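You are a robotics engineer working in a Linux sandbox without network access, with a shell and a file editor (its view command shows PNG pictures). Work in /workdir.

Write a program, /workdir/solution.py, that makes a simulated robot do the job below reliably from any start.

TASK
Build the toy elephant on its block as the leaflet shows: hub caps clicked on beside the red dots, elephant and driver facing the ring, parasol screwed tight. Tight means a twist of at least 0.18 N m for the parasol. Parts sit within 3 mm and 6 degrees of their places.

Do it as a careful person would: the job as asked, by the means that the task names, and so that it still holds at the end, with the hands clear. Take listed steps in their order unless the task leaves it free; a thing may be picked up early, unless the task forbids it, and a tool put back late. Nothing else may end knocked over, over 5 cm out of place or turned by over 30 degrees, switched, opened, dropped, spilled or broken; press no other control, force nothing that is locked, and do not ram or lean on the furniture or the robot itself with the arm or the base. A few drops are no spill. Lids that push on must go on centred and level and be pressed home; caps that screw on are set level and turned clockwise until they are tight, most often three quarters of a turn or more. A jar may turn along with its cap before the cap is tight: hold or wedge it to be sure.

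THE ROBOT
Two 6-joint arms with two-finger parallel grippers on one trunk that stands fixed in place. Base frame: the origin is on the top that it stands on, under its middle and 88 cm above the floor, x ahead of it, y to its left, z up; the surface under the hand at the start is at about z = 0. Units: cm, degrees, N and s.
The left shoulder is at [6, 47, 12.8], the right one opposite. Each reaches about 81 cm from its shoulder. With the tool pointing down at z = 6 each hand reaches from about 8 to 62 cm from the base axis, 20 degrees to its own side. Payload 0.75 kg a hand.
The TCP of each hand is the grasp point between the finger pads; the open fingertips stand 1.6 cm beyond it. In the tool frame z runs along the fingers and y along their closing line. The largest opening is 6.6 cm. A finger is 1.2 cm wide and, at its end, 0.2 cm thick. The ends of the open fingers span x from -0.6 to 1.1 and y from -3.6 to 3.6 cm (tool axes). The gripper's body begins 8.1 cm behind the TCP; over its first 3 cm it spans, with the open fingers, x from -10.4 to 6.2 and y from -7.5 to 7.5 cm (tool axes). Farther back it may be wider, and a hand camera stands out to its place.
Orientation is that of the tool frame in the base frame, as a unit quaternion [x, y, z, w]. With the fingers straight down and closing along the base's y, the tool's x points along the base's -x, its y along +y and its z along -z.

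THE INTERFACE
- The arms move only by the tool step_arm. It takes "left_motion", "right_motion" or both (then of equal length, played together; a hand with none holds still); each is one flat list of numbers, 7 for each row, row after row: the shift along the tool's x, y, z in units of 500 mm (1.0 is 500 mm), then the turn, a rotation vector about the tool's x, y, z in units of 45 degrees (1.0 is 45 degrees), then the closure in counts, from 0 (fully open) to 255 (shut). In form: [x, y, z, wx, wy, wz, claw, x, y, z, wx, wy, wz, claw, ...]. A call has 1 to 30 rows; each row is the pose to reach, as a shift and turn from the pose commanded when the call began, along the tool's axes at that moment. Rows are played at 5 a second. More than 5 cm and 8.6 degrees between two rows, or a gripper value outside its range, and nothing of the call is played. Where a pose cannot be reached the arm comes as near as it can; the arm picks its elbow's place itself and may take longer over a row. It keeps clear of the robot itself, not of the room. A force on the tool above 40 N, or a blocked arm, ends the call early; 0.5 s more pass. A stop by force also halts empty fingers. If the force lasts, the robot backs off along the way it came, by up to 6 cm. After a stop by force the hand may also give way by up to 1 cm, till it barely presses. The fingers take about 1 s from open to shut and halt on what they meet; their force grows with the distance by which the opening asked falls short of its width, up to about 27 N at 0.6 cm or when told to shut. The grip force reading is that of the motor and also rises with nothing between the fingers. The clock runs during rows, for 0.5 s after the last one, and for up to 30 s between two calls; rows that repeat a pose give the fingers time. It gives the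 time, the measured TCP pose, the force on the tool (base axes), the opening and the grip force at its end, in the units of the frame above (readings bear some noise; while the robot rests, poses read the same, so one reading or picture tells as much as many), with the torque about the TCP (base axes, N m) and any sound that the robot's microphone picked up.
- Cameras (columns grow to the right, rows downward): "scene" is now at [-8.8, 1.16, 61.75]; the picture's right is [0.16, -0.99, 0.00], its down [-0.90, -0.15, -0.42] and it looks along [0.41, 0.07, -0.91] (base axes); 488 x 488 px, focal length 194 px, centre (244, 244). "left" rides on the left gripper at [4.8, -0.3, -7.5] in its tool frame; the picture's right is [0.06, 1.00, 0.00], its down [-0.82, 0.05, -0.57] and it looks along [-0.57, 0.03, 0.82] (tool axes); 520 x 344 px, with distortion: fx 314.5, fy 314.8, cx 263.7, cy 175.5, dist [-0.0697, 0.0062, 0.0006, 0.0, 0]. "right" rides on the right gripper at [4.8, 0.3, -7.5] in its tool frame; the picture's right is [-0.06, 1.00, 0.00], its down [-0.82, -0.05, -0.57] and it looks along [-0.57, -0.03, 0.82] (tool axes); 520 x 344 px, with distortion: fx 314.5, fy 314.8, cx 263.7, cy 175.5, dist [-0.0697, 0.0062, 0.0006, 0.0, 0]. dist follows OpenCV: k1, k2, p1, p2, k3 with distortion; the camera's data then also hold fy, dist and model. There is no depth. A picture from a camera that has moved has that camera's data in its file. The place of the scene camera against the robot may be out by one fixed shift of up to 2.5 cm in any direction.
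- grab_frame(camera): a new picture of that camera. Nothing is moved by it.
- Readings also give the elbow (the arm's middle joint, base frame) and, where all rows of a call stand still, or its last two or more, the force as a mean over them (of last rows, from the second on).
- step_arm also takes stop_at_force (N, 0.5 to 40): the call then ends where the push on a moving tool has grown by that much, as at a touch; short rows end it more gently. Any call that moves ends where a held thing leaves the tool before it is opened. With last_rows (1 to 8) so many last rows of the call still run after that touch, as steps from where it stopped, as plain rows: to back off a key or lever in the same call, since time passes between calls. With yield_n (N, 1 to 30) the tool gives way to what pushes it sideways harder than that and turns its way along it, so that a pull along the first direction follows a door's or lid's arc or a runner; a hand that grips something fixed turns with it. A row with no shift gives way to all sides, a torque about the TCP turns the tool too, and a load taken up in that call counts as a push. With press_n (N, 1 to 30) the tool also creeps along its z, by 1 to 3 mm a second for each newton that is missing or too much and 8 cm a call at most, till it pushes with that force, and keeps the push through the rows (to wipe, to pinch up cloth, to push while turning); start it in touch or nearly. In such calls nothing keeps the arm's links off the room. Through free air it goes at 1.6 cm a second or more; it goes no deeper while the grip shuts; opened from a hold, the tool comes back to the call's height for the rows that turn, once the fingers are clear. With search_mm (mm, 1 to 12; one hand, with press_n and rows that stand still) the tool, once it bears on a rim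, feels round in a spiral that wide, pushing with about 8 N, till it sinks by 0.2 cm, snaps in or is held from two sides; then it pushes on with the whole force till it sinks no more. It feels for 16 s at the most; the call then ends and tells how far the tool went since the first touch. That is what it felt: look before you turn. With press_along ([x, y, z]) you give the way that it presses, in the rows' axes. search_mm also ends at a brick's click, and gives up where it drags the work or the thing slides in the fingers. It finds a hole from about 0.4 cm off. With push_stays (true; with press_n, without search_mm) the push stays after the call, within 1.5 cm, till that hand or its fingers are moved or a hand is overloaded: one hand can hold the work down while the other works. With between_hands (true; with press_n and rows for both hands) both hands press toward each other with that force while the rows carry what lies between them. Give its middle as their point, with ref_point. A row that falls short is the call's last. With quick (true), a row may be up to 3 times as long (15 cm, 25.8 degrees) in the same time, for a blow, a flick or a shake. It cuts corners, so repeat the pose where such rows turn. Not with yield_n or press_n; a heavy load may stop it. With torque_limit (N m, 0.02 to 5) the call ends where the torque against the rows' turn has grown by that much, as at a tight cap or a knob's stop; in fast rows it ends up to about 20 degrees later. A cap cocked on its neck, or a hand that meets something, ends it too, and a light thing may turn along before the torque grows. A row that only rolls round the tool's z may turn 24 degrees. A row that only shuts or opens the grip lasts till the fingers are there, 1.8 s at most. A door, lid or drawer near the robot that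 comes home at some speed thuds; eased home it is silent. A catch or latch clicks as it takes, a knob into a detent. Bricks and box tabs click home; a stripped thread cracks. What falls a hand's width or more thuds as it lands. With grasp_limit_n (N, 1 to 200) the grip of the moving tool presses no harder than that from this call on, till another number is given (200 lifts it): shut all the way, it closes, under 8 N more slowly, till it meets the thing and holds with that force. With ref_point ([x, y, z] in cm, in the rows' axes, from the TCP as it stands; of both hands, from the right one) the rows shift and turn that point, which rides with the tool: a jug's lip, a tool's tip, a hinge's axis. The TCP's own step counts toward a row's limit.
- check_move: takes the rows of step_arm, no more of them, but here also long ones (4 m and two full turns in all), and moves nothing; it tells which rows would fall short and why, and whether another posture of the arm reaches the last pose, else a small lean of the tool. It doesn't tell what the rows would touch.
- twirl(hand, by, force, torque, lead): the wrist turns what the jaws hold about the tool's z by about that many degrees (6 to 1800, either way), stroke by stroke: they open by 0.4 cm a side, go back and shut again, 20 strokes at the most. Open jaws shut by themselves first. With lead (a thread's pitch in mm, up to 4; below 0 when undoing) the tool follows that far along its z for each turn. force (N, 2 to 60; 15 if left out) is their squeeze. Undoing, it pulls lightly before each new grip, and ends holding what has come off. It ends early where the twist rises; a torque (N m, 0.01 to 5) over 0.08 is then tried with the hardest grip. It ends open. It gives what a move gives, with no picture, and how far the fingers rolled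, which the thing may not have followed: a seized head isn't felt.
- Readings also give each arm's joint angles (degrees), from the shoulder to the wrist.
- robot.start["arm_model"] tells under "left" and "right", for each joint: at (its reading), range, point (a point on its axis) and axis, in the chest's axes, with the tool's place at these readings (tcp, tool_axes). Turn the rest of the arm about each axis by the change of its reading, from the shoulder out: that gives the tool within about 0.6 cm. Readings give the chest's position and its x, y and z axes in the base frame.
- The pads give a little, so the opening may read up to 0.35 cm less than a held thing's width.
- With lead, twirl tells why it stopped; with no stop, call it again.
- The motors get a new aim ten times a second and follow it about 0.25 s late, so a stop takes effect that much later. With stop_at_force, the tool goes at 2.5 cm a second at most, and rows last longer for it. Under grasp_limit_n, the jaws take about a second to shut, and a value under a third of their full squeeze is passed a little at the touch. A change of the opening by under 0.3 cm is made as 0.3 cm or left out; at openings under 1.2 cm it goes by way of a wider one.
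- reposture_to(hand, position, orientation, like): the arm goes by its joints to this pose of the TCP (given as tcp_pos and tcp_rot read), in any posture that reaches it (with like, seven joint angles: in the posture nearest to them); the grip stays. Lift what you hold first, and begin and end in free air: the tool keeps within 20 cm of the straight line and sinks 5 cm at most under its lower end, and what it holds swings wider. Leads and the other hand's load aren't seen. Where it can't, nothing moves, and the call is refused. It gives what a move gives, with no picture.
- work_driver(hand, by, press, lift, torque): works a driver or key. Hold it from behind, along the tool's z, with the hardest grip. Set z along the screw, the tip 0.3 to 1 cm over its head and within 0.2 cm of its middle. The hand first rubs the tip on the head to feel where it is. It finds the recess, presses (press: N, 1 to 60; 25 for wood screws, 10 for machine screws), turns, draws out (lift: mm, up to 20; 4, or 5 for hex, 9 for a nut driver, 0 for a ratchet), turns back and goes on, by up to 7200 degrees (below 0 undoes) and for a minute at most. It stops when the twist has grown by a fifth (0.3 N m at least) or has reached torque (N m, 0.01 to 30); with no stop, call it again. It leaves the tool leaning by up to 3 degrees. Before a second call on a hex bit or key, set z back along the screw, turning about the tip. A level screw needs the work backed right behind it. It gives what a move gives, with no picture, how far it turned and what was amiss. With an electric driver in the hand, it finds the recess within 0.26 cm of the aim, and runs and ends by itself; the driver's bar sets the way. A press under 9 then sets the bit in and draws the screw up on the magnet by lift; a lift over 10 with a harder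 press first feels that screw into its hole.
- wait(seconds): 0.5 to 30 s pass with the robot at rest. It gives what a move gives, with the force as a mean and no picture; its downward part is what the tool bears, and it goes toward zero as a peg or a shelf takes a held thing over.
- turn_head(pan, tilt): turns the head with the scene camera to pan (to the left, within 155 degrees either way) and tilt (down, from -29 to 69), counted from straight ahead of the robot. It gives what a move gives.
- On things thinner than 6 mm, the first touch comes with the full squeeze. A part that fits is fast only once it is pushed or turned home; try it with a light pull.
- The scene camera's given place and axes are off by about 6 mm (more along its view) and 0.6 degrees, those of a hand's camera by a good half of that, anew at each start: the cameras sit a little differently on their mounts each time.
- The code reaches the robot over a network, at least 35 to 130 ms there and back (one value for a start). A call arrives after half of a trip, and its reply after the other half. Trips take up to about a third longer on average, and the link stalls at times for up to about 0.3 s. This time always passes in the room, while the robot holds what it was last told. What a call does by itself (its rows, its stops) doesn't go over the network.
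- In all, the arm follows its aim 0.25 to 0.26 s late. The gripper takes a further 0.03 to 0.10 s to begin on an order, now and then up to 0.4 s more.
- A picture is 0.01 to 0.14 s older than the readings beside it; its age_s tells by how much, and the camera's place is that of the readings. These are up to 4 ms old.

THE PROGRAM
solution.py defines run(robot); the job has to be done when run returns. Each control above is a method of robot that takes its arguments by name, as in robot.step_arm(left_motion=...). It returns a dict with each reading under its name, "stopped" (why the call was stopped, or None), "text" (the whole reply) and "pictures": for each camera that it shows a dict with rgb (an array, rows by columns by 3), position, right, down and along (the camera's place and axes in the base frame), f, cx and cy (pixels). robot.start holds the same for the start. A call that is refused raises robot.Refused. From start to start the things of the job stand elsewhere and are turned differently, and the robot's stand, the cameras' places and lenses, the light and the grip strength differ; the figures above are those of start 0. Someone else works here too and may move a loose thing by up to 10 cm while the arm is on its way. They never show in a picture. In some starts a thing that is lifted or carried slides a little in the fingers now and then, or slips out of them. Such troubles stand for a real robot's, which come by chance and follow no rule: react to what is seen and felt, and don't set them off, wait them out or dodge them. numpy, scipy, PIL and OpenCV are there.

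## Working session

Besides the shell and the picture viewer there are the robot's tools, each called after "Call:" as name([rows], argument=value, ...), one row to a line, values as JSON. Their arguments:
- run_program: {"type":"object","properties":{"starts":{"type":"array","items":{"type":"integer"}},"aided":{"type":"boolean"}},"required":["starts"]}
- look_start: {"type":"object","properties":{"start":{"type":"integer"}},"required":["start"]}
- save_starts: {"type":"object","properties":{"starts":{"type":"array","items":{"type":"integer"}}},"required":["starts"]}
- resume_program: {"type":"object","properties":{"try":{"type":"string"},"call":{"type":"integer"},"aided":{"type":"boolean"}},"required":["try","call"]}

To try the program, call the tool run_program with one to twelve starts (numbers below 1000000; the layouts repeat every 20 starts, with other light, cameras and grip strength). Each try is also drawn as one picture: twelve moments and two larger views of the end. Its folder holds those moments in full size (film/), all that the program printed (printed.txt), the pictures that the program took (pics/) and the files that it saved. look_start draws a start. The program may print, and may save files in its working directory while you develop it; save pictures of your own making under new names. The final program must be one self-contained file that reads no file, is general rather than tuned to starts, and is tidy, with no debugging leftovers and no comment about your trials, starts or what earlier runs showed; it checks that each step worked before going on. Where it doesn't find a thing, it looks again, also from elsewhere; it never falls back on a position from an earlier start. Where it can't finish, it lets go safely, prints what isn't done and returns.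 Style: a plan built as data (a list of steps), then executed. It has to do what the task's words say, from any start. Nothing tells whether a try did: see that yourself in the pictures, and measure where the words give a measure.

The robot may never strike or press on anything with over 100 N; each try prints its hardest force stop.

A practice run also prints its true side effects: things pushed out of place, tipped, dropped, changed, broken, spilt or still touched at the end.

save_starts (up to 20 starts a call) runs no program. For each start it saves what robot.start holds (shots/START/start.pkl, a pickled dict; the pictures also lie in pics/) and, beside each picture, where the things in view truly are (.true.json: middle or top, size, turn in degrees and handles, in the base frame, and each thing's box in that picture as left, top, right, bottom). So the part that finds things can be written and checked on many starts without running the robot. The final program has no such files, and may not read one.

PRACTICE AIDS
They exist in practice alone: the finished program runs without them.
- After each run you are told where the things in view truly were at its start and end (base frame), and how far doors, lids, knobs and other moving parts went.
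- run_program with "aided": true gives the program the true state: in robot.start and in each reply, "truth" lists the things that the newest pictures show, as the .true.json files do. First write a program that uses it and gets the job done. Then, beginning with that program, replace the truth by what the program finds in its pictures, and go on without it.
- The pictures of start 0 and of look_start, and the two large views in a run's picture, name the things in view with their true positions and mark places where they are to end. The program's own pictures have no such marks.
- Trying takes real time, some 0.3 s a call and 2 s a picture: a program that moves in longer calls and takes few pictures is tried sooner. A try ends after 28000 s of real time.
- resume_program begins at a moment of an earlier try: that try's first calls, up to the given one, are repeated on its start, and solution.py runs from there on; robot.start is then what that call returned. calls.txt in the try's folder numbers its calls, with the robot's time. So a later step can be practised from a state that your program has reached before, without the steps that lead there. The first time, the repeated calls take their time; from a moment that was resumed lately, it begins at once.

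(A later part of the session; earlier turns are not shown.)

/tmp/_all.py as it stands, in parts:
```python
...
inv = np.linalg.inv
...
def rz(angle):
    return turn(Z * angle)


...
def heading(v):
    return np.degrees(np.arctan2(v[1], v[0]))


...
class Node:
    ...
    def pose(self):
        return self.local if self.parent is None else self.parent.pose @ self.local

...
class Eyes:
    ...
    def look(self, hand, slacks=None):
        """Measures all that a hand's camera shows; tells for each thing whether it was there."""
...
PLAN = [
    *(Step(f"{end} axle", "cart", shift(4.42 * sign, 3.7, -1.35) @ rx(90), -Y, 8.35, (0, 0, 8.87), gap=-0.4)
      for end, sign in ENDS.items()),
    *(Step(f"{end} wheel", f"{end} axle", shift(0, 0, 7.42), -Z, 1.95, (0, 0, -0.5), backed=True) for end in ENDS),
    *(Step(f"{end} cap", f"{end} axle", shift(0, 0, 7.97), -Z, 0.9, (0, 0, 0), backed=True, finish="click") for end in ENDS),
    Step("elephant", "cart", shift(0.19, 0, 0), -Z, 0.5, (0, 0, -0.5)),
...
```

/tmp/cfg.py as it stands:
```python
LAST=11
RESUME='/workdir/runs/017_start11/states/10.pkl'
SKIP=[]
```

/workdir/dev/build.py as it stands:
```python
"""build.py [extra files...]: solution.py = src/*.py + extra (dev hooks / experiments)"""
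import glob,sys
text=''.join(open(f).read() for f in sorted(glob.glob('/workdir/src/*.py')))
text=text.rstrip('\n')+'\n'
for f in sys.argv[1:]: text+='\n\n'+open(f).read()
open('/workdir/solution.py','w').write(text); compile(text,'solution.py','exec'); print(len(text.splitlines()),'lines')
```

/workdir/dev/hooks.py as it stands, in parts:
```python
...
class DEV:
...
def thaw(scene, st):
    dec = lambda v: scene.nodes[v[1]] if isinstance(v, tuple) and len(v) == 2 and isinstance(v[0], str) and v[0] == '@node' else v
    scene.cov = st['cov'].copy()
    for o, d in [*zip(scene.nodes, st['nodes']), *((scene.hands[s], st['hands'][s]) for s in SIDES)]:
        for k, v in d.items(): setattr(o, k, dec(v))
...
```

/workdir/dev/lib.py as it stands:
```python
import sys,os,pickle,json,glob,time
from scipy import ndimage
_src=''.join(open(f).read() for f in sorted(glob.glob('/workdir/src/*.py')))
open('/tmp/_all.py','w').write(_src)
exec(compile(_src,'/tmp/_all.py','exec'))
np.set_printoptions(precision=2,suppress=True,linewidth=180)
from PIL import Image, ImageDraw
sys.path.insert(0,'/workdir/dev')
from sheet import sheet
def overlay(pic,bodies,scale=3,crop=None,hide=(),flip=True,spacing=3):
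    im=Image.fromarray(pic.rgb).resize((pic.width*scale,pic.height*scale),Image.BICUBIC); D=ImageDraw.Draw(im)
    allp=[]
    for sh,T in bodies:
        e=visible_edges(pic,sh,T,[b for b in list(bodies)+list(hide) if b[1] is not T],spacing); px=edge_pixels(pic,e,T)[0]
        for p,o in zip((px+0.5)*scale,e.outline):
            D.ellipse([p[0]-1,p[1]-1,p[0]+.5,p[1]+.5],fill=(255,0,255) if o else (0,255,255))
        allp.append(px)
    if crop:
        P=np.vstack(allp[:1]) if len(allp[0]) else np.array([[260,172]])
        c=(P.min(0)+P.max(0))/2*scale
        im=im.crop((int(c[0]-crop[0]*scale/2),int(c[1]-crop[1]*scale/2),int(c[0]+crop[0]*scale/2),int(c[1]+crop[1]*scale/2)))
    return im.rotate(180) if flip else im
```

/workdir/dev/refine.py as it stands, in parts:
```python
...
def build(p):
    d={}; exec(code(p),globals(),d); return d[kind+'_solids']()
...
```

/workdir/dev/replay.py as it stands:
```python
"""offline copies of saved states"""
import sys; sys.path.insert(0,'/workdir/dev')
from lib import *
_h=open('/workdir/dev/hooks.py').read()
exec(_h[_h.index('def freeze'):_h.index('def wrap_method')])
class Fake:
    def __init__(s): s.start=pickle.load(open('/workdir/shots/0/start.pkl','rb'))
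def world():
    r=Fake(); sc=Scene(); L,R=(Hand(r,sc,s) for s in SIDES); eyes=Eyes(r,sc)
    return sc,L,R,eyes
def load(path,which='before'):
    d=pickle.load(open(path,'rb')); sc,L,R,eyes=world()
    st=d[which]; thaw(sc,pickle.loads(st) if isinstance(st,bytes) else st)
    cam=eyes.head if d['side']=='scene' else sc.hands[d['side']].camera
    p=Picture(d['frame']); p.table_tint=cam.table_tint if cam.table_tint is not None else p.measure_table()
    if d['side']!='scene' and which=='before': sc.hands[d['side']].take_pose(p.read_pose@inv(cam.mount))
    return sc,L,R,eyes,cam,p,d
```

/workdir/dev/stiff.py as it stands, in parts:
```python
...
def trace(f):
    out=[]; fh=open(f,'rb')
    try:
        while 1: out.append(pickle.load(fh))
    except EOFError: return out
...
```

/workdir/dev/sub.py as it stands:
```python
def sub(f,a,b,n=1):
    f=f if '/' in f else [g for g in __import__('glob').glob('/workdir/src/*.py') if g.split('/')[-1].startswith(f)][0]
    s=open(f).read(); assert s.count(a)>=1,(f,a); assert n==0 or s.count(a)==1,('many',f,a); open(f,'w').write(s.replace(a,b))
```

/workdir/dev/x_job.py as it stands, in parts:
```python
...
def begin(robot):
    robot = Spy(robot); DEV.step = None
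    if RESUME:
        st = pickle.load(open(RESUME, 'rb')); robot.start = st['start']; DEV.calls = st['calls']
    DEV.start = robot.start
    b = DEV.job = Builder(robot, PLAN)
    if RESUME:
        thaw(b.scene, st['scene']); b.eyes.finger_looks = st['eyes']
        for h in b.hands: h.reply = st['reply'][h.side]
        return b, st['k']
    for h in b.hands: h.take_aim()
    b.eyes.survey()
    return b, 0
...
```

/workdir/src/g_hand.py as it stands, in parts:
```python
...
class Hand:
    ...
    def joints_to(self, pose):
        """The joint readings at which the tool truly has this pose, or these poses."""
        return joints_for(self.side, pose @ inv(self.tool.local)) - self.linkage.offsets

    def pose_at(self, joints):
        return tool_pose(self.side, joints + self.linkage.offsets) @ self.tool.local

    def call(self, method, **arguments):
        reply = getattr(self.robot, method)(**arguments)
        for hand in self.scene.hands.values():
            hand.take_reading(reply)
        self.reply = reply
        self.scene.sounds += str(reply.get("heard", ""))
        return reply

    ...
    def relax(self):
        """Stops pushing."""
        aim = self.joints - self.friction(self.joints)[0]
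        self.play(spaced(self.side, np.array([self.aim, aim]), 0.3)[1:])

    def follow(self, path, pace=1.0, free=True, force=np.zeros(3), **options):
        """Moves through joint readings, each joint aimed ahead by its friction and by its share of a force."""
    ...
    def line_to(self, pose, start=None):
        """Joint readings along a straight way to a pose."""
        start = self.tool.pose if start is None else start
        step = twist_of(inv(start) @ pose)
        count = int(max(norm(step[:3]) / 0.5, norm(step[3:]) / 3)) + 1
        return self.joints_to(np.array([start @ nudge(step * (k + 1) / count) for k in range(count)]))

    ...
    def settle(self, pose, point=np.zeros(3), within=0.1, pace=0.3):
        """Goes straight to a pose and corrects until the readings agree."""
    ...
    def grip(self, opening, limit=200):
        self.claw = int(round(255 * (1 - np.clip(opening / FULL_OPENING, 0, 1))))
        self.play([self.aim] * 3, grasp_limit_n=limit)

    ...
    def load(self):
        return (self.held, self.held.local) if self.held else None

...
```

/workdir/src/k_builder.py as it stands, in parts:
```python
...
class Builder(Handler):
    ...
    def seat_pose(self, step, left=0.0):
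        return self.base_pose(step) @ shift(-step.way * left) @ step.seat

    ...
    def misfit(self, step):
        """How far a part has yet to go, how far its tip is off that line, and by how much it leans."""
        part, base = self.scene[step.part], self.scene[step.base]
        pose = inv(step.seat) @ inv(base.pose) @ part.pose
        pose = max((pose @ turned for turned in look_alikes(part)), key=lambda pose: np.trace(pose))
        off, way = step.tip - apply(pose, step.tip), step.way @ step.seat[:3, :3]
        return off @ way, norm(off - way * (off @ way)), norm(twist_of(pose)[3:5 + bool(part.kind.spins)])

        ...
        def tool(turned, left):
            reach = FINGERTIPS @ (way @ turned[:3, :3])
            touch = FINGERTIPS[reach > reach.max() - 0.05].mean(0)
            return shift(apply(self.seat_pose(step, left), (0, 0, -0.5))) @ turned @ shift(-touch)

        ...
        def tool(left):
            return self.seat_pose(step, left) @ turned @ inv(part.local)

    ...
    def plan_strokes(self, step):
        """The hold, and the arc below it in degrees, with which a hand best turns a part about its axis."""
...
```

View /workdir/runs/023_start11/film.png

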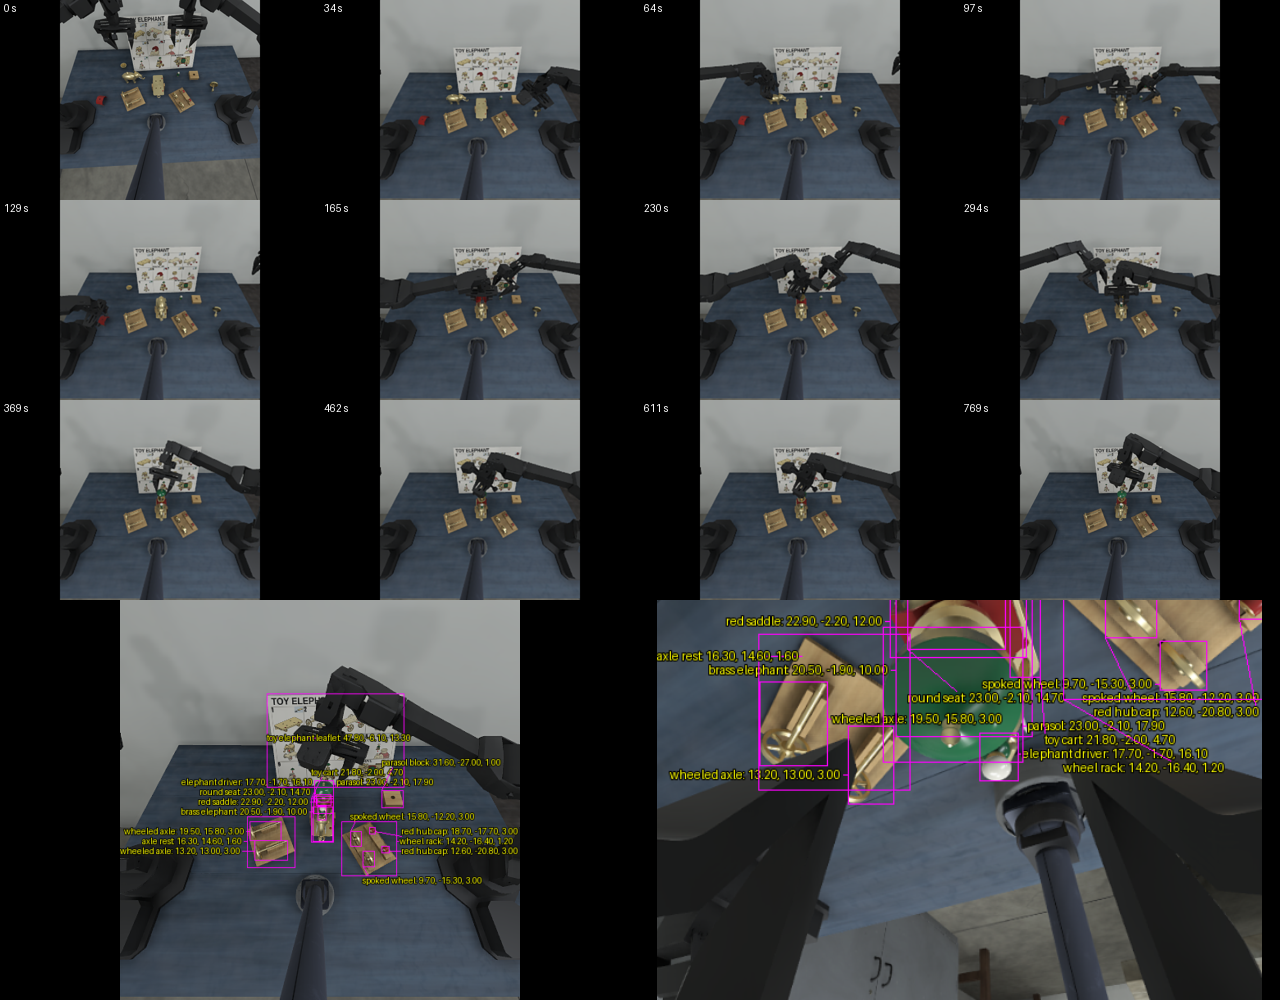

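```bash
cd /workdir && cat > dev/mk.py <<'E'
"""mk.py last [resume=run_dir:k | resume=run_dir:k:lookcall] [skip=..] [extra files]"""
import sys,subprocess,pickle
last=int(sys.argv[1]); res=None; skip=[]; extra=[]; look=None
for a in sys.argv[2:]:
    if a.startswith('resume='):
        d,k,*l=a[7:].split(':'); res=f'/workdir/runs/{d}/states/{k}.pkl'
        if l: look=(f'/workdir/runs/{d}/looks/{l[0]}.pkl',int(l[0]))
        print('resume',d,'call',look[1] if l else pickle.load(open(res,'rb'))['calls'])
    elif a.startswith('skip='): skip=list(map(int,a[5:].split(',')))
    else: extra.append(a)
open('/tmp/cfg.py','w').write(f'LAST={last}\nRESUME={res!r}\nLOOK={look!r}\nSKIP={skip}\n')
subprocess.run(['python3','dev/build.py','dev/hooks.py','/tmp/cfg.py','dev/x_job.py',*extra])
E
cat > /tmp/e.py <<'E'
exec(open('/workdir/dev/sub.py').read())
sub('dev/x_job.py', """        st = pickle.load(open(RESUME, 'rb')); robot.start = st['start']; DEV.calls = st['calls']
""", """        st = pickle.load(open(RESUME, 'rb')); robot.start = st['start']; DEV.calls = st['calls']
        if LOOK: st['scene'] = pickle.load(open(LOOK[0], 'rb'))['after']; DEV.calls = LOOK[1]
""")
E
python3 /tmp/e.py
cat > dev/x_torque.py <<'E'
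def run(robot):
    try:
        b, first = begin(robot); step = DEV.step = PLAN[10]
        part = b.scene['parasol']
        hold, arc = b.plan_strokes(step)
        hand, spin = hold.hand, rz(heading(part.local[:, 0])) @ hold.turned
        left = b.misfit(step)[0]
        def at(a): return hand.joints_to(b.seat_pose(step, left) @ spin @ rz(-a) @ hold.grip.pose)
        for rep in range(2):
            hand.follow(hand.line_to(hand.pose_at(at(0))), 0.5)
            hand.grip(0)
            hand.follow(np.array([at(a) for a in range(0, 61 if rep == 0 else 2, 2)]), 0.6, free=False, force=-3 * Z)
            for a in range(64 if rep == 0 else 4, 101, 4):
                hand.follow(np.array([at(a - 2), at(a)]), 0.6, free=False, force=-3 * Z)
                got = heading((inv(b.seat_pose(step) @ spin) @ hand.tool.pose @ inv(hold.grip.pose))[:, 0])
                print(rep, a, '%.1f' % got, hand.reply['right_torque'][2], b.scene.sounds, end=' | ')
                if b.scene.sounds: return
            hand.relax(); hand.grip(6.6); hand.follow(np.array([at(a) for a in range(100, -1, -2)]))
    except Exception:
        print(traceback.format_exc()[-600:])
E
ls runs/023_start11/states; python3 dev/mk.py 11 resume=023_start11:11:316 dev/x_torque.py
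```

```text
10.pkl
11.pkl
2125 lines
resume 023_start11 call 316
```

Call:
resume_program(try="023_start11", call=316)

```text
start 11: the program ran to its end; ended at 817 s after 47 calls; force stops 0; side effects: none; picture: runs/024_start11/film.png
truly, at the start (base frame, cm): wheeled axle middle [13.2, 13.0, 3.0], turned 114.0 degrees; spoked wheel middle [9.7, -15.3, 3.0], turned 27.0 degrees; wheeled axle middle [19.5, 15.8, 3.0], turned 114.0 degrees; spoked wheel middle [15.8, -12.2, 3.0], turned 27.0 degrees; brass elephant middle [29.5, 13.9, 5.0], turned -2.0 degrees; red saddle middle [15.5, 33.6, 1.7], turned -12.0 degrees; round seat middle [41.6, 22.2, 1.0], turned -170.0 degrees; elephant driver middle [32.8, -16.2, 2.0], turned 78.0 degrees; red hub cap middle [12.6, -20.8, 3.0], turned 27.0 degrees; red hub cap middle [18.7, -17.7, 3.0], turned 27.0 degrees; parasol middle [21.7, -37.9, 2.4], turned -23.0 degrees; toy elephant leaflet middle [47.8, -6.1, 13.3], turned -88.0 degrees; toy cart middle [21.8, -2.0, 4.7], turned -90.0 degrees; parasol block middle [31.6, -27.0, 1.0], turned -90.0 degrees; axle rest middle [16.3, 14.6, 1.6], turned -66.0 degrees; wheel rack middle [14.2, -16.4, 1.2], turned -63.0 degrees
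truly, at the end (base frame, cm): wheeled axle middle [13.2, 13.0, 3.0], turned 114.0 degrees; spoked wheel middle [9.7, -15.3, 3.0], turned 27.0 degrees; wheeled axle middle [19.5, 15.8, 3.0], turned 114.0 degrees; spoked wheel middle [15.8, -12.2, 3.0], turned 27.0 degrees; brass elephant middle [20.5, -1.9, 10.0], turned -95.0 degrees; red saddle middle [23.0, -2.1, 12.0], turned -107.0 degrees; round seat middle [23.0, -2.1, 14.7], turned -176.0 degrees; elephant driver middle [17.7, -1.6, 16.1], turned -95.0 degrees; red hub cap middle [12.6, -20.8, 3.0], turned 27.0 degrees; red hub cap middle [18.7, -17.7, 3.0], turned 27.0 degrees; parasol middle [23.0, -2.1, 17.9], turned -148.0 degrees; toy cart middle [21.7, -2.0, 4.7], turned -94.0 degrees; wheel rack middle [14.2, -16.4, 1.2], turned -63.0 degrees; axle rest middle [16.3, 14.6, 1.6], turned -66.0 degrees; toy elephant leaflet middle [47.8, -6.1, 13.3], turned -88.0 degrees; parasol block middle [31.6, -27.0, 1.0], turned -90.0 degrees
0 64 -63.5 0.18  | 0 68 -67.6 0.15  | 0 72 -71.4 0.1  | 0 76 -75.3 0.14  | 0 80 -79.5 0.11  | 0 84 -83.4 0.14  | 0 88 -87.3 0.15  | 0 92 -91.7 0.15  | 0 96 -95.5 0.1  | 0 100 -99.2 0.17  | 1 4 -3.6 0.23  | 1 8 -7.4 0.14  | 1 12 -11.0 0.21  | 1 16 -14.7 0.27  | 1 20 -19.1 0.22  | 1 24 -23.0 0.31  | 1 28 -27.3 0.27  | 1 32 -30.7 0.24  | 1 36 -34.6 0.27  | 1 40 -38.9 0.31  | 1 44 -42.6 0.36  | 1 48 -46.6 0.44  | 1 52 -50.8 0.37  | 1 56 -54.6 0.42  | 1 60 -58.4 0.5  | 1 64 -62.4 0.54  | 1 68 -66.5 0.44  | 1 72 -70.0 0.47  | 1 76 -73.9 0.54  | 1 80 -77.7 0.56  | 1 84 -81.7 0.64  | 1 88 -85.6 0.69  | 1 92 -89.4 0.65  | 1 96 -93.2 0.7  | 1 100 -97.1 0.73  |
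```

```bash
cd /workdir && cat > dev/tr.py <<'E'
"""tr.py run from to: the trace"""
import pickle,sys,numpy as np
np.set_printoptions(precision=2,suppress=True,linewidth=220)
f=open(f'/workdir/runs/{sys.argv[1]}/trace.pkl','rb'); T=[]
try:
    while 1: T.append(pickle.load(f))
except EOFError: pass
for t in T:
    if int(sys.argv[2])<=t['call']<=int(sys.argv[3]): print(t['call'],t['side'][0],t['n'],t['done'],'q',t['q'].round(0),'q-aim',t['q']-t['aim'],'F',t['F'],'M',t['M'])
E
python3 dev/tr.py 023_start11 309 331; python3 dev/tr.py 024_start11 317 331;  cat > /tmp/t.py <<'E'
exec(open('/workdir/dev/replay.py').read())
np.set_printoptions(precision=2,suppress=True,linewidth=200)
W=world(); sc=W[0]
for c in (197,205,214,230,257,287,309,316,325,334,335):
    thaw(sc,pickle.load(open(f'/workdir/runs/023_start11/looks/{c}.pkl','rb'))['after'])
    print(c,*(f"{n} {heading(sc[n].pose[:,0]):.1f}" for n in ('cart','elephant','saddle')), sc['parasol'].local[:3,3], sc['seat'].local[:3,3], sc['saddle'].local[:3,3])
E
python3 /tmp/t.py; python3 dev/show.py 023_start11 316,325 - 2
```

```text
310 r 3 True q [ 66.  25.  61.   9.  94. -98.] q-aim [-0.06  1.12  0.7  -0.12 -0.19 -0.03] F [ 0.4 -2.3 -0.2] M [ 0.12 -0.03 -0.02]
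312 r 32 True q [71. 18. 72. -3. 80.  6.] q-aim [-0.34 -0.09  0.57  0.17 -0.2  -0.55] F [-1.8 -8.5 -0.1] M [0.17 0.01 0.08]
313 r 4 True q [71. 18. 72. -3. 80.  6.] q-aim [-0.03  1.16  0.61  0.03 -0.12  0.04] F [-0.6 -1.4  0. ] M [ 0.18 -0.09 -0.03]
314 r 3 True q [71. 18. 72. -3. 80.  6.] q-aim [-0.03  1.16  0.57  0.03 -0.08  0.03] F [-1.3 -0.3 -2.1] M [ 0.14 -0.05  0.03]
315 r 23 True q [ 67.  25.  61.   9.  94. -98.] q-aim [-0.01  1.04  0.78 -0.01 -0.2   0.01] F [0.8 0.  0.9] M [-0.17  0.04  0.05]
317 r 7 True q [ 66.  25.  61.   9.  94. -98.] q-aim [-0.06  1.29  0.8   0.06 -0.1   0.01] F [ -5.5 -11.1  -8.3] M [ 0.26 -0.17 -0.04]
318 r 7 True q [ 67.  25.  61.   9.  94. -98.] q-aim [ 0.01  1.14  0.57 -0.15 -0.22  0.09] F [1.7 4.4 0.9] M [-0.08  0.01  0.04]
319 r 3 True q [ 67.  25.  61.   9.  94. -98.] q-aim [ 0.01  1.14  0.57 -0.15 -0.22  0.09] F [2.5 3.7 1.9] M [-0.21  0.09  0.06]
321 r 32 True q [71. 18. 72. -3. 80.  5.] q-aim [-0.34 -0.1   0.59  0.14 -0.19 -2.11] F [ -2.1 -13.    0.1] M [ 0.31 -0.06  0.47]
322 r 4 True q [71. 18. 72. -3. 79.  5.] q-aim [ 0.    1.06  0.76 -0.09 -0.26  0.49] F [-0.6  0.2 -0.6] M [ 0.06  0.01 -0.1 ]
323 r 3 True q [71. 18. 72. -3. 80.  5.] q-aim [ 0.03  1.1   0.67 -0.15 -0.15  0.1 ] F [-0.3 -0.9 -1.7] M [ 0.07 -0.11 -0.02]
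324 r 23 True q [ 66.  25.  60.   9.  94. -98.] q-aim [-0.06  1.41  0.52 -0.11  0.02 -0.07] F [ 0.9  0.1 -2.1] M [0.   0.08 0.08]
326 r 7 True q [ 66.  24.  61.   9.  93. -98.] q-aim [ 0.04  1.49  0.23 -0.09  0.09  0.03] F [2.7 9.  2.7] M [-0.2   0.   -0.06]
327 r 3 True q [ 66.  24.  62.   9.  93. -98.] q-aim [ 0.02  1.46  0.27 -0.09  0.09  0.01] F [0.6 3.2 0.7] M [ 0.01 -0.05 -0.06]
330 r 32 False q [ 67.  23.  63.   9.  91. -95.] q-aim [-0.02  1.28  0.57 -0.02 -0.06 -0.1 ] F [-5.1 -8.9 -4.6] M [ 0.16 -0.16 -0.11]
331 r 3 True q [ 67.  23.  63.   9.  91. -95.] q-aim [-0.02  1.3   0.53 -0.02 -0.05  0.01] F [-4.6 -8.7 -3.5] M [ 0.45 -0.17 -0.02]
317 r 10 True q [  67.   26.   58.    8.   96. -108.] q-aim [ 0.06  1.39  0.47 -0.28  0.03  0.14] F [1.2 3.3 1.3] M [-0.12  0.01  0.04]
318 r 3 True q [  67.   26.   58.    8.   96. -108.] q-aim [ 0.03  1.41  0.43 -0.12 -0.01  0.12] F [ -6.5 -12.9  -6.9] M [ 0.51 -0.2  -0.08]
319 r 21 True q [ 68.  19.  70.   5.  83. -48.] q-aim [-0.11  2.24 -0.18  0.02  0.12 -0.86] F [ 7.1 15.5  4. ] M [-0.09  0.06  0.11]
320 r 6 True q [ 68.  19.  70.   5.  82. -44.] q-aim [-0.2   2.37 -0.37  0.17  0.35 -0.67] F [ 8.7 19.9  7. ] M [-0.16  0.25  0.18]
321 r 6 True q [ 68.  19.  70.   4.  82. -40.] q-aim [-0.01  2.37 -0.38 -0.15  0.38 -0.38] F [ 7.8 20.3  6.6] M [-0.22  0.24  0.15]
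322 r 6 True q [ 68.  18.  71.   4.  81. -36.] q-aim [-0.22  2.08  0.09  0.14 -0.01 -0.84] F [ 5.8 13.1  1.4] M [0.08 0.02 0.1 ]
323 r 6 True q [ 69.  18.  71.   3.  81. -32.] q-aim [-0.2   2.11 -0.01  0.06  0.26 -0.95] F [ 3.7  9.1 -0.2] M [ 0.06 -0.04  0.14]
324 r 6 True q [ 69.  18.  72.   2.  80. -27.] q-aim [-0.3   2.02  0.16  0.21  0.05 -0.81] F [ 7.9 17.6  6.6] M [-0.44  0.18  0.11]
325 r 6 True q [ 69.  18.  72.   1.  80. -23.] q-aim [-0.16  2.07  0.04 -0.02  0.24 -0.82] F [ 3.3  8.5 -0.3] M [ 0.25 -0.1   0.14]
326 r 6 True q [ 70.  17.  72.   1.  80. -19.] q-aim [-0.26  1.95  0.25  0.15 -0.02 -1.02] F [2.9 6.  0. ] M [ 0.34 -0.14  0.15]
327 r 6 True q [ 70.  18.  72.  -0.  80. -14.] q-aim [ 0.07  2.16  0.36 -0.37  0.4  -0.23] F [ 1.5 -0.2 -1.9] M [ 0.15 -0.04  0.15]
328 r 6 True q [ 70.  17.  72.  -1.  79. -10.] q-aim [-0.08  1.92  0.25 -0.1  -0.02 -0.64] F [2.7 3.5 0.4] M [ 0.41 -0.16  0.1 ]
329 r 6 True q [71. 17. 72. -1. 79. -6.] q-aim [-0.13  1.64  0.85 -0.01  0.13 -0.93] F [ -3.3 -14.4  -9.9] M [ 0.43 -0.23  0.17]
330 r 3 True q [71. 17. 72. -1. 80. -6.] q-aim [-0.04  1.2   0.54  0.12  0.04 -0.3 ] F [-2.7 -5.6 -2.3] M [ 0.44 -0.26  0.01]
331 r 3 True q [70. 17. 72. -1. 80. -6.] q-aim [-0.1   1.23  0.37  0.13  0.17 -0.36] F [-2.8 -6.1 -4.5] M [ 0.2  -0.05 -0.02]
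197 cart -0.7 elephant -0.6 saddle -0.4 [ 0.1  -0.03  8.83] [0.11 0.07 8.14] [ 0.06 -0.04  7.85]
205 cart -0.8 elephant -0.7 saddle -0.5 [ 0.08 -0.01  8.87] [0.11 0.06 8.14] [ 0.06 -0.04  7.85]
214 cart -0.8 elephant -0.7 saddle -0.5 [ 0.1  -0.02  8.87] [0.11 0.06 8.14] [ 0.06 -0.04  7.86]
230 cart -0.9 elephant -0.8 saddle -0.5 [ 0.12 -0.    8.83] [0.12 0.06 8.14] [ 0.06 -0.04  7.86]
257 cart -1.0 elephant -0.8 saddle -0.6 [ 0.12 -0.03  8.75] [0.12 0.06 8.14] [ 0.06 -0.04  7.85]
287 cart -1.0 elephant -0.9 saddle -0.7 [ 0.11 -0.04  8.64] [0.12 0.05 8.14] [ 0.05 -0.05  7.85]
309 cart -1.1 elephant -1.0 saddle -0.7 [ 0.1  -0.03  8.55] [0.12 0.05 8.14] [ 0.05 -0.05  7.85]
316 cart -1.1 elephant -1.0 saddle -0.7 [ 0.09 -0.03  8.51] [0.12 0.05 8.13] [ 0.05 -0.05  7.85]
325 cart -1.1 elephant -1.0 saddle -0.7 [ 0.09 -0.04  8.56] [0.12 0.05 8.13] [ 0.05 -0.06  7.84]
334 cart -1.1 elephant -1.0 saddle -0.7 [ 0.09 -0.04  8.56] [0.12 0.05 8.13] [ 0.05 -0.06  7.84]
335 cart -1.2 elephant -1.0 saddle -0.8 [ 0.09 -0.04  8.58] [0.12 0.05 8.13] [ 0.05 -0.06  7.84]
```

View /tmp/a.png

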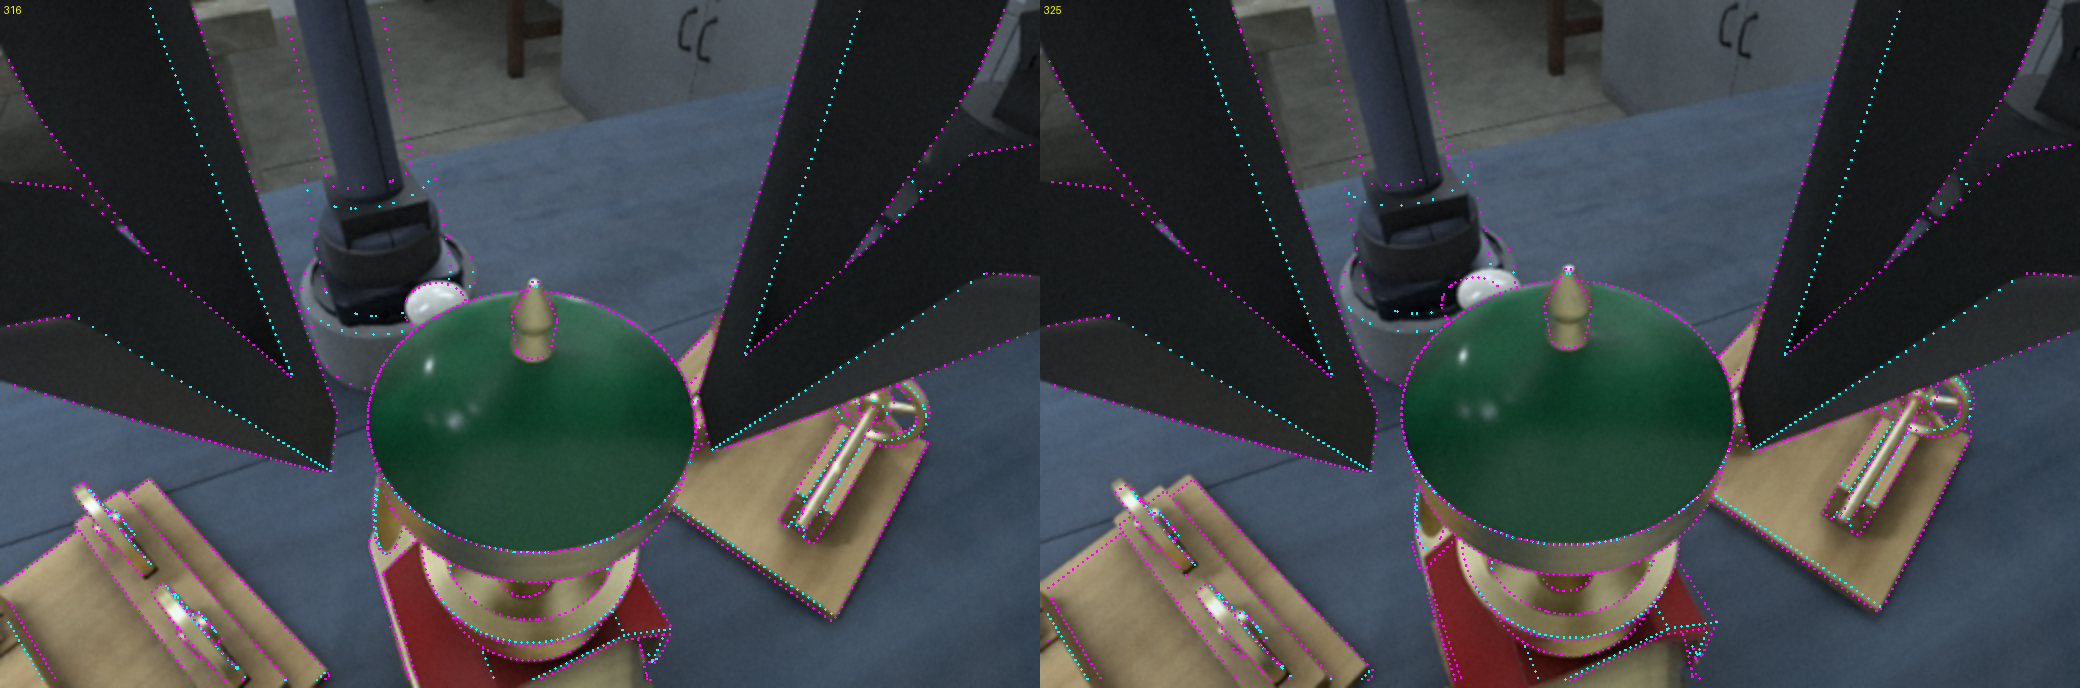

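```bash
cd /workdir && cat > dev/x_torque.py <<'E'
def run(robot):
    try:
        b, first = begin(robot); step = DEV.step = PLAN[10]
        part = b.scene['parasol']
        hold, arc = b.plan_strokes(step)
        hand, spin = hold.hand, rz(heading(part.local[:, 0])) @ hold.turned
        left = b.misfit(step)[0]
        def at(a): return hand.joints_to(b.seat_pose(step, left) @ spin @ rz(-a) @ hold.grip.pose)
        def say(t):
            got = heading((inv(b.seat_pose(step) @ spin) @ hand.tool.pose @ inv(hold.grip.pose))[:, 0])
            print(t, '%.1f' % got, hand.reply['right_torque'][2], 'lag %.2f' % (hand.joints - hand.aim)[5], b.scene.sounds, end=' | ')
        hand.settle(hand.pose_at(at(0)))
        hand.grip(0)
        for a in (0, 20, 40, 60, 80):
            hand.follow(np.array([at(a + k) for k in range(2, 21, 2)]), 0.6, free=False, force=-3 * Z); say(a + 20)
        for k in range(3): hand.call('wait', seconds=1.0); say('wait')
        hand.relax(); hand.grip(6.6)
    except Exception:
        print(traceback.format_exc()[-600:])
E
python3 dev/mk.py 11 resume=023_start11:11:316 dev/x_torque.py
```

```text
2124 lines
resume 023_start11 call 316
```

Call:
resume_program(try="023_start11", call=316)

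```text
start 11: the program ran to its end; ended at 751 s after 13 calls; force stops 0; side effects: none; picture: runs/025_start11/film.png
truly, at the start (base frame, cm): wheeled axle middle [13.2, 13.0, 3.0], turned 114.0 degrees; spoked wheel middle [9.7, -15.3, 3.0], turned 27.0 degrees; wheeled axle middle [19.5, 15.8, 3.0], turned 114.0 degrees; spoked wheel middle [15.8, -12.2, 3.0], turned 27.0 degrees; brass elephant middle [29.5, 13.9, 5.0], turned -2.0 degrees; red saddle middle [15.5, 33.6, 1.7], turned -12.0 degrees; round seat middle [41.6, 22.2, 1.0], turned -170.0 degrees; elephant driver middle [32.8, -16.2, 2.0], turned 78.0 degrees; red hub cap middle [12.6, -20.8, 3.0], turned 27.0 degrees; red hub cap middle [18.7, -17.7, 3.0], turned 27.0 degrees; parasol middle [21.7, -37.9, 2.4], turned -23.0 degrees; toy elephant leaflet middle [47.8, -6.1, 13.3], turned -88.0 degrees; toy cart middle [21.8, -2.0, 4.7], turned -90.0 degrees; parasol block middle [31.6, -27.0, 1.0], turned -90.0 degrees; axle rest middle [16.3, 14.6, 1.6], turned -66.0 degrees; wheel rack middle [14.2, -16.4, 1.2], turned -63.0 degrees
truly, at the end (base frame, cm): wheeled axle middle [13.2, 13.0, 3.0], turned 114.0 degrees; spoked wheel middle [9.7, -15.3, 3.0], turned 27.0 degrees; wheeled axle middle [19.5, 15.8, 3.0], turned 114.0 degrees; spoked wheel middle [15.8, -12.2, 3.0], turned 27.0 degrees; brass elephant middle [20.5, -2.0, 10.0], turned -93.0 degrees; red saddle middle [23.0, -2.1, 12.0], turned -93.0 degrees; round seat middle [23.0, -2.1, 14.7], turned -155.0 degrees; elephant driver middle [17.7, -1.9, 16.1], turned -92.0 degrees; red hub cap middle [12.6, -20.8, 3.0], turned 27.0 degrees; red hub cap middle [18.7, -17.7, 3.0], turned 27.0 degrees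; parasol middle [23.0, -2.1, 17.9], turned -52.0 degrees; toy cart middle [21.8, -2.1, 4.7], turned -92.0 degrees; wheel rack middle [14.2, -16.4, 1.2], turned -63.0 degrees; axle rest middle [16.3, 14.6, 1.6], turned -66.0 degrees; toy elephant leaflet middle [47.8, -6.1, 13.3], turned -88.0 degrees; parasol block middle [31.6, -27.0, 1.0], turned -90.0 degrees
20 -19.8 0.13 lag -0.39  | 40 -40.0 0.11 lag -0.09  | 60 -59.6 0.14 lag -0.50  | 80 -79.5 0.15 lag -0.79  | 100 -99.3 0.16 lag -1.04  | wait -99.5 0.11 lag -0.93  | wait -99.6 0.13 lag -0.81  | wait -99.6 0.08 lag -0.81  |
```

```bash
cd /workdir && sed -i 's/for a in (0, 20, 40, 60, 80):/for a in (0, 8, 16):/; s/range(2, 21, 2)/range(2, 9, 2)/; s/say(a + 20)/say(a + 8)/; s/for k in range(3): hand.call/for k in range(1): hand.call/' dev/x_torque.py && python3 dev/mk.py 11 resume=023_start11:11:325 dev/x_torque.py
```

```text
2124 lines
resume 023_start11 call 325
```

Call:
resume_program(try="023_start11", call=325)

```text
start 11: the program ran to its end; ended at 763 s after 9 calls; force stops 0; side effects: none; picture: runs/026_start11/film.png
truly, at the start (base frame, cm): wheeled axle middle [13.2, 13.0, 3.0], turned 114.0 degrees; spoked wheel middle [9.7, -15.3, 3.0], turned 27.0 degrees; wheeled axle middle [19.5, 15.8, 3.0], turned 114.0 degrees; spoked wheel middle [15.8, -12.2, 3.0], turned 27.0 degrees; brass elephant middle [29.5, 13.9, 5.0], turned -2.0 degrees; red saddle middle [15.5, 33.6, 1.7], turned -12.0 degrees; round seat middle [41.6, 22.2, 1.0], turned -170.0 degrees; elephant driver middle [32.8, -16.2, 2.0], turned 78.0 degrees; red hub cap middle [12.6, -20.8, 3.0], turned 27.0 degrees; red hub cap middle [18.7, -17.7, 3.0], turned 27.0 degrees; parasol middle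 [21.7, -37.9, 2.4], turned -23.0 degrees; toy elephant leaflet middle [47.8, -6.1, 13.3], turned -88.0 degrees; toy cart middle [21.8, -2.0, 4.7], turned -90.0 degrees; parasol block middle [31.6, -27.0, 1.0], turned -90.0 degrees; axle rest middle [16.3, 14.6, 1.6], turned -66.0 degrees; wheel rack middle [14.2, -16.4, 1.2], turned -63.0 degrees
truly, at the end (base frame, cm): wheeled axle middle [13.2, 13.0, 3.0], turned 114.0 degrees; spoked wheel middle [9.7, -15.3, 3.0], turned 27.0 degrees; wheeled axle middle [19.5, 15.8, 3.0], turned 114.0 degrees; spoked wheel middle [15.8, -12.2, 3.0], turned 27.0 degrees; brass elephant middle [20.5, -2.0, 10.0], turned -94.0 degrees; red saddle middle [23.0, -2.1, 12.0], turned -95.0 degrees; round seat middle [23.0, -2.1, 14.7], turned -158.0 degrees; elephant driver middle [17.7, -1.8, 16.1], turned -94.0 degrees; red hub cap middle [12.6, -20.8, 3.0], turned 27.0 degrees; red hub cap middle [18.7, -17.7, 3.0], turned 27.0 degrees; parasol middle [23.0, -2.1, 17.9], turned -75.0 degrees; toy cart middle [21.8, -2.1, 4.7], turned -92.0 degrees; wheel rack middle [14.2, -16.4, 1.2], turned -63.0 degrees; axle rest middle [16.3, 14.6, 1.6], turned -66.0 degrees; toy elephant leaflet middle [47.8, -6.1, 13.3], turned -88.0 degrees; parasol block middle [31.6, -27.0, 1.0], turned -90.0 degrees
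8 -7.2 0.23 lag -0.99  | 16 -15.2 0.2 lag -0.97  | 24 -23.0 0.27 lag -1.19  | wait -23.3 0.17 lag -0.86  |
```

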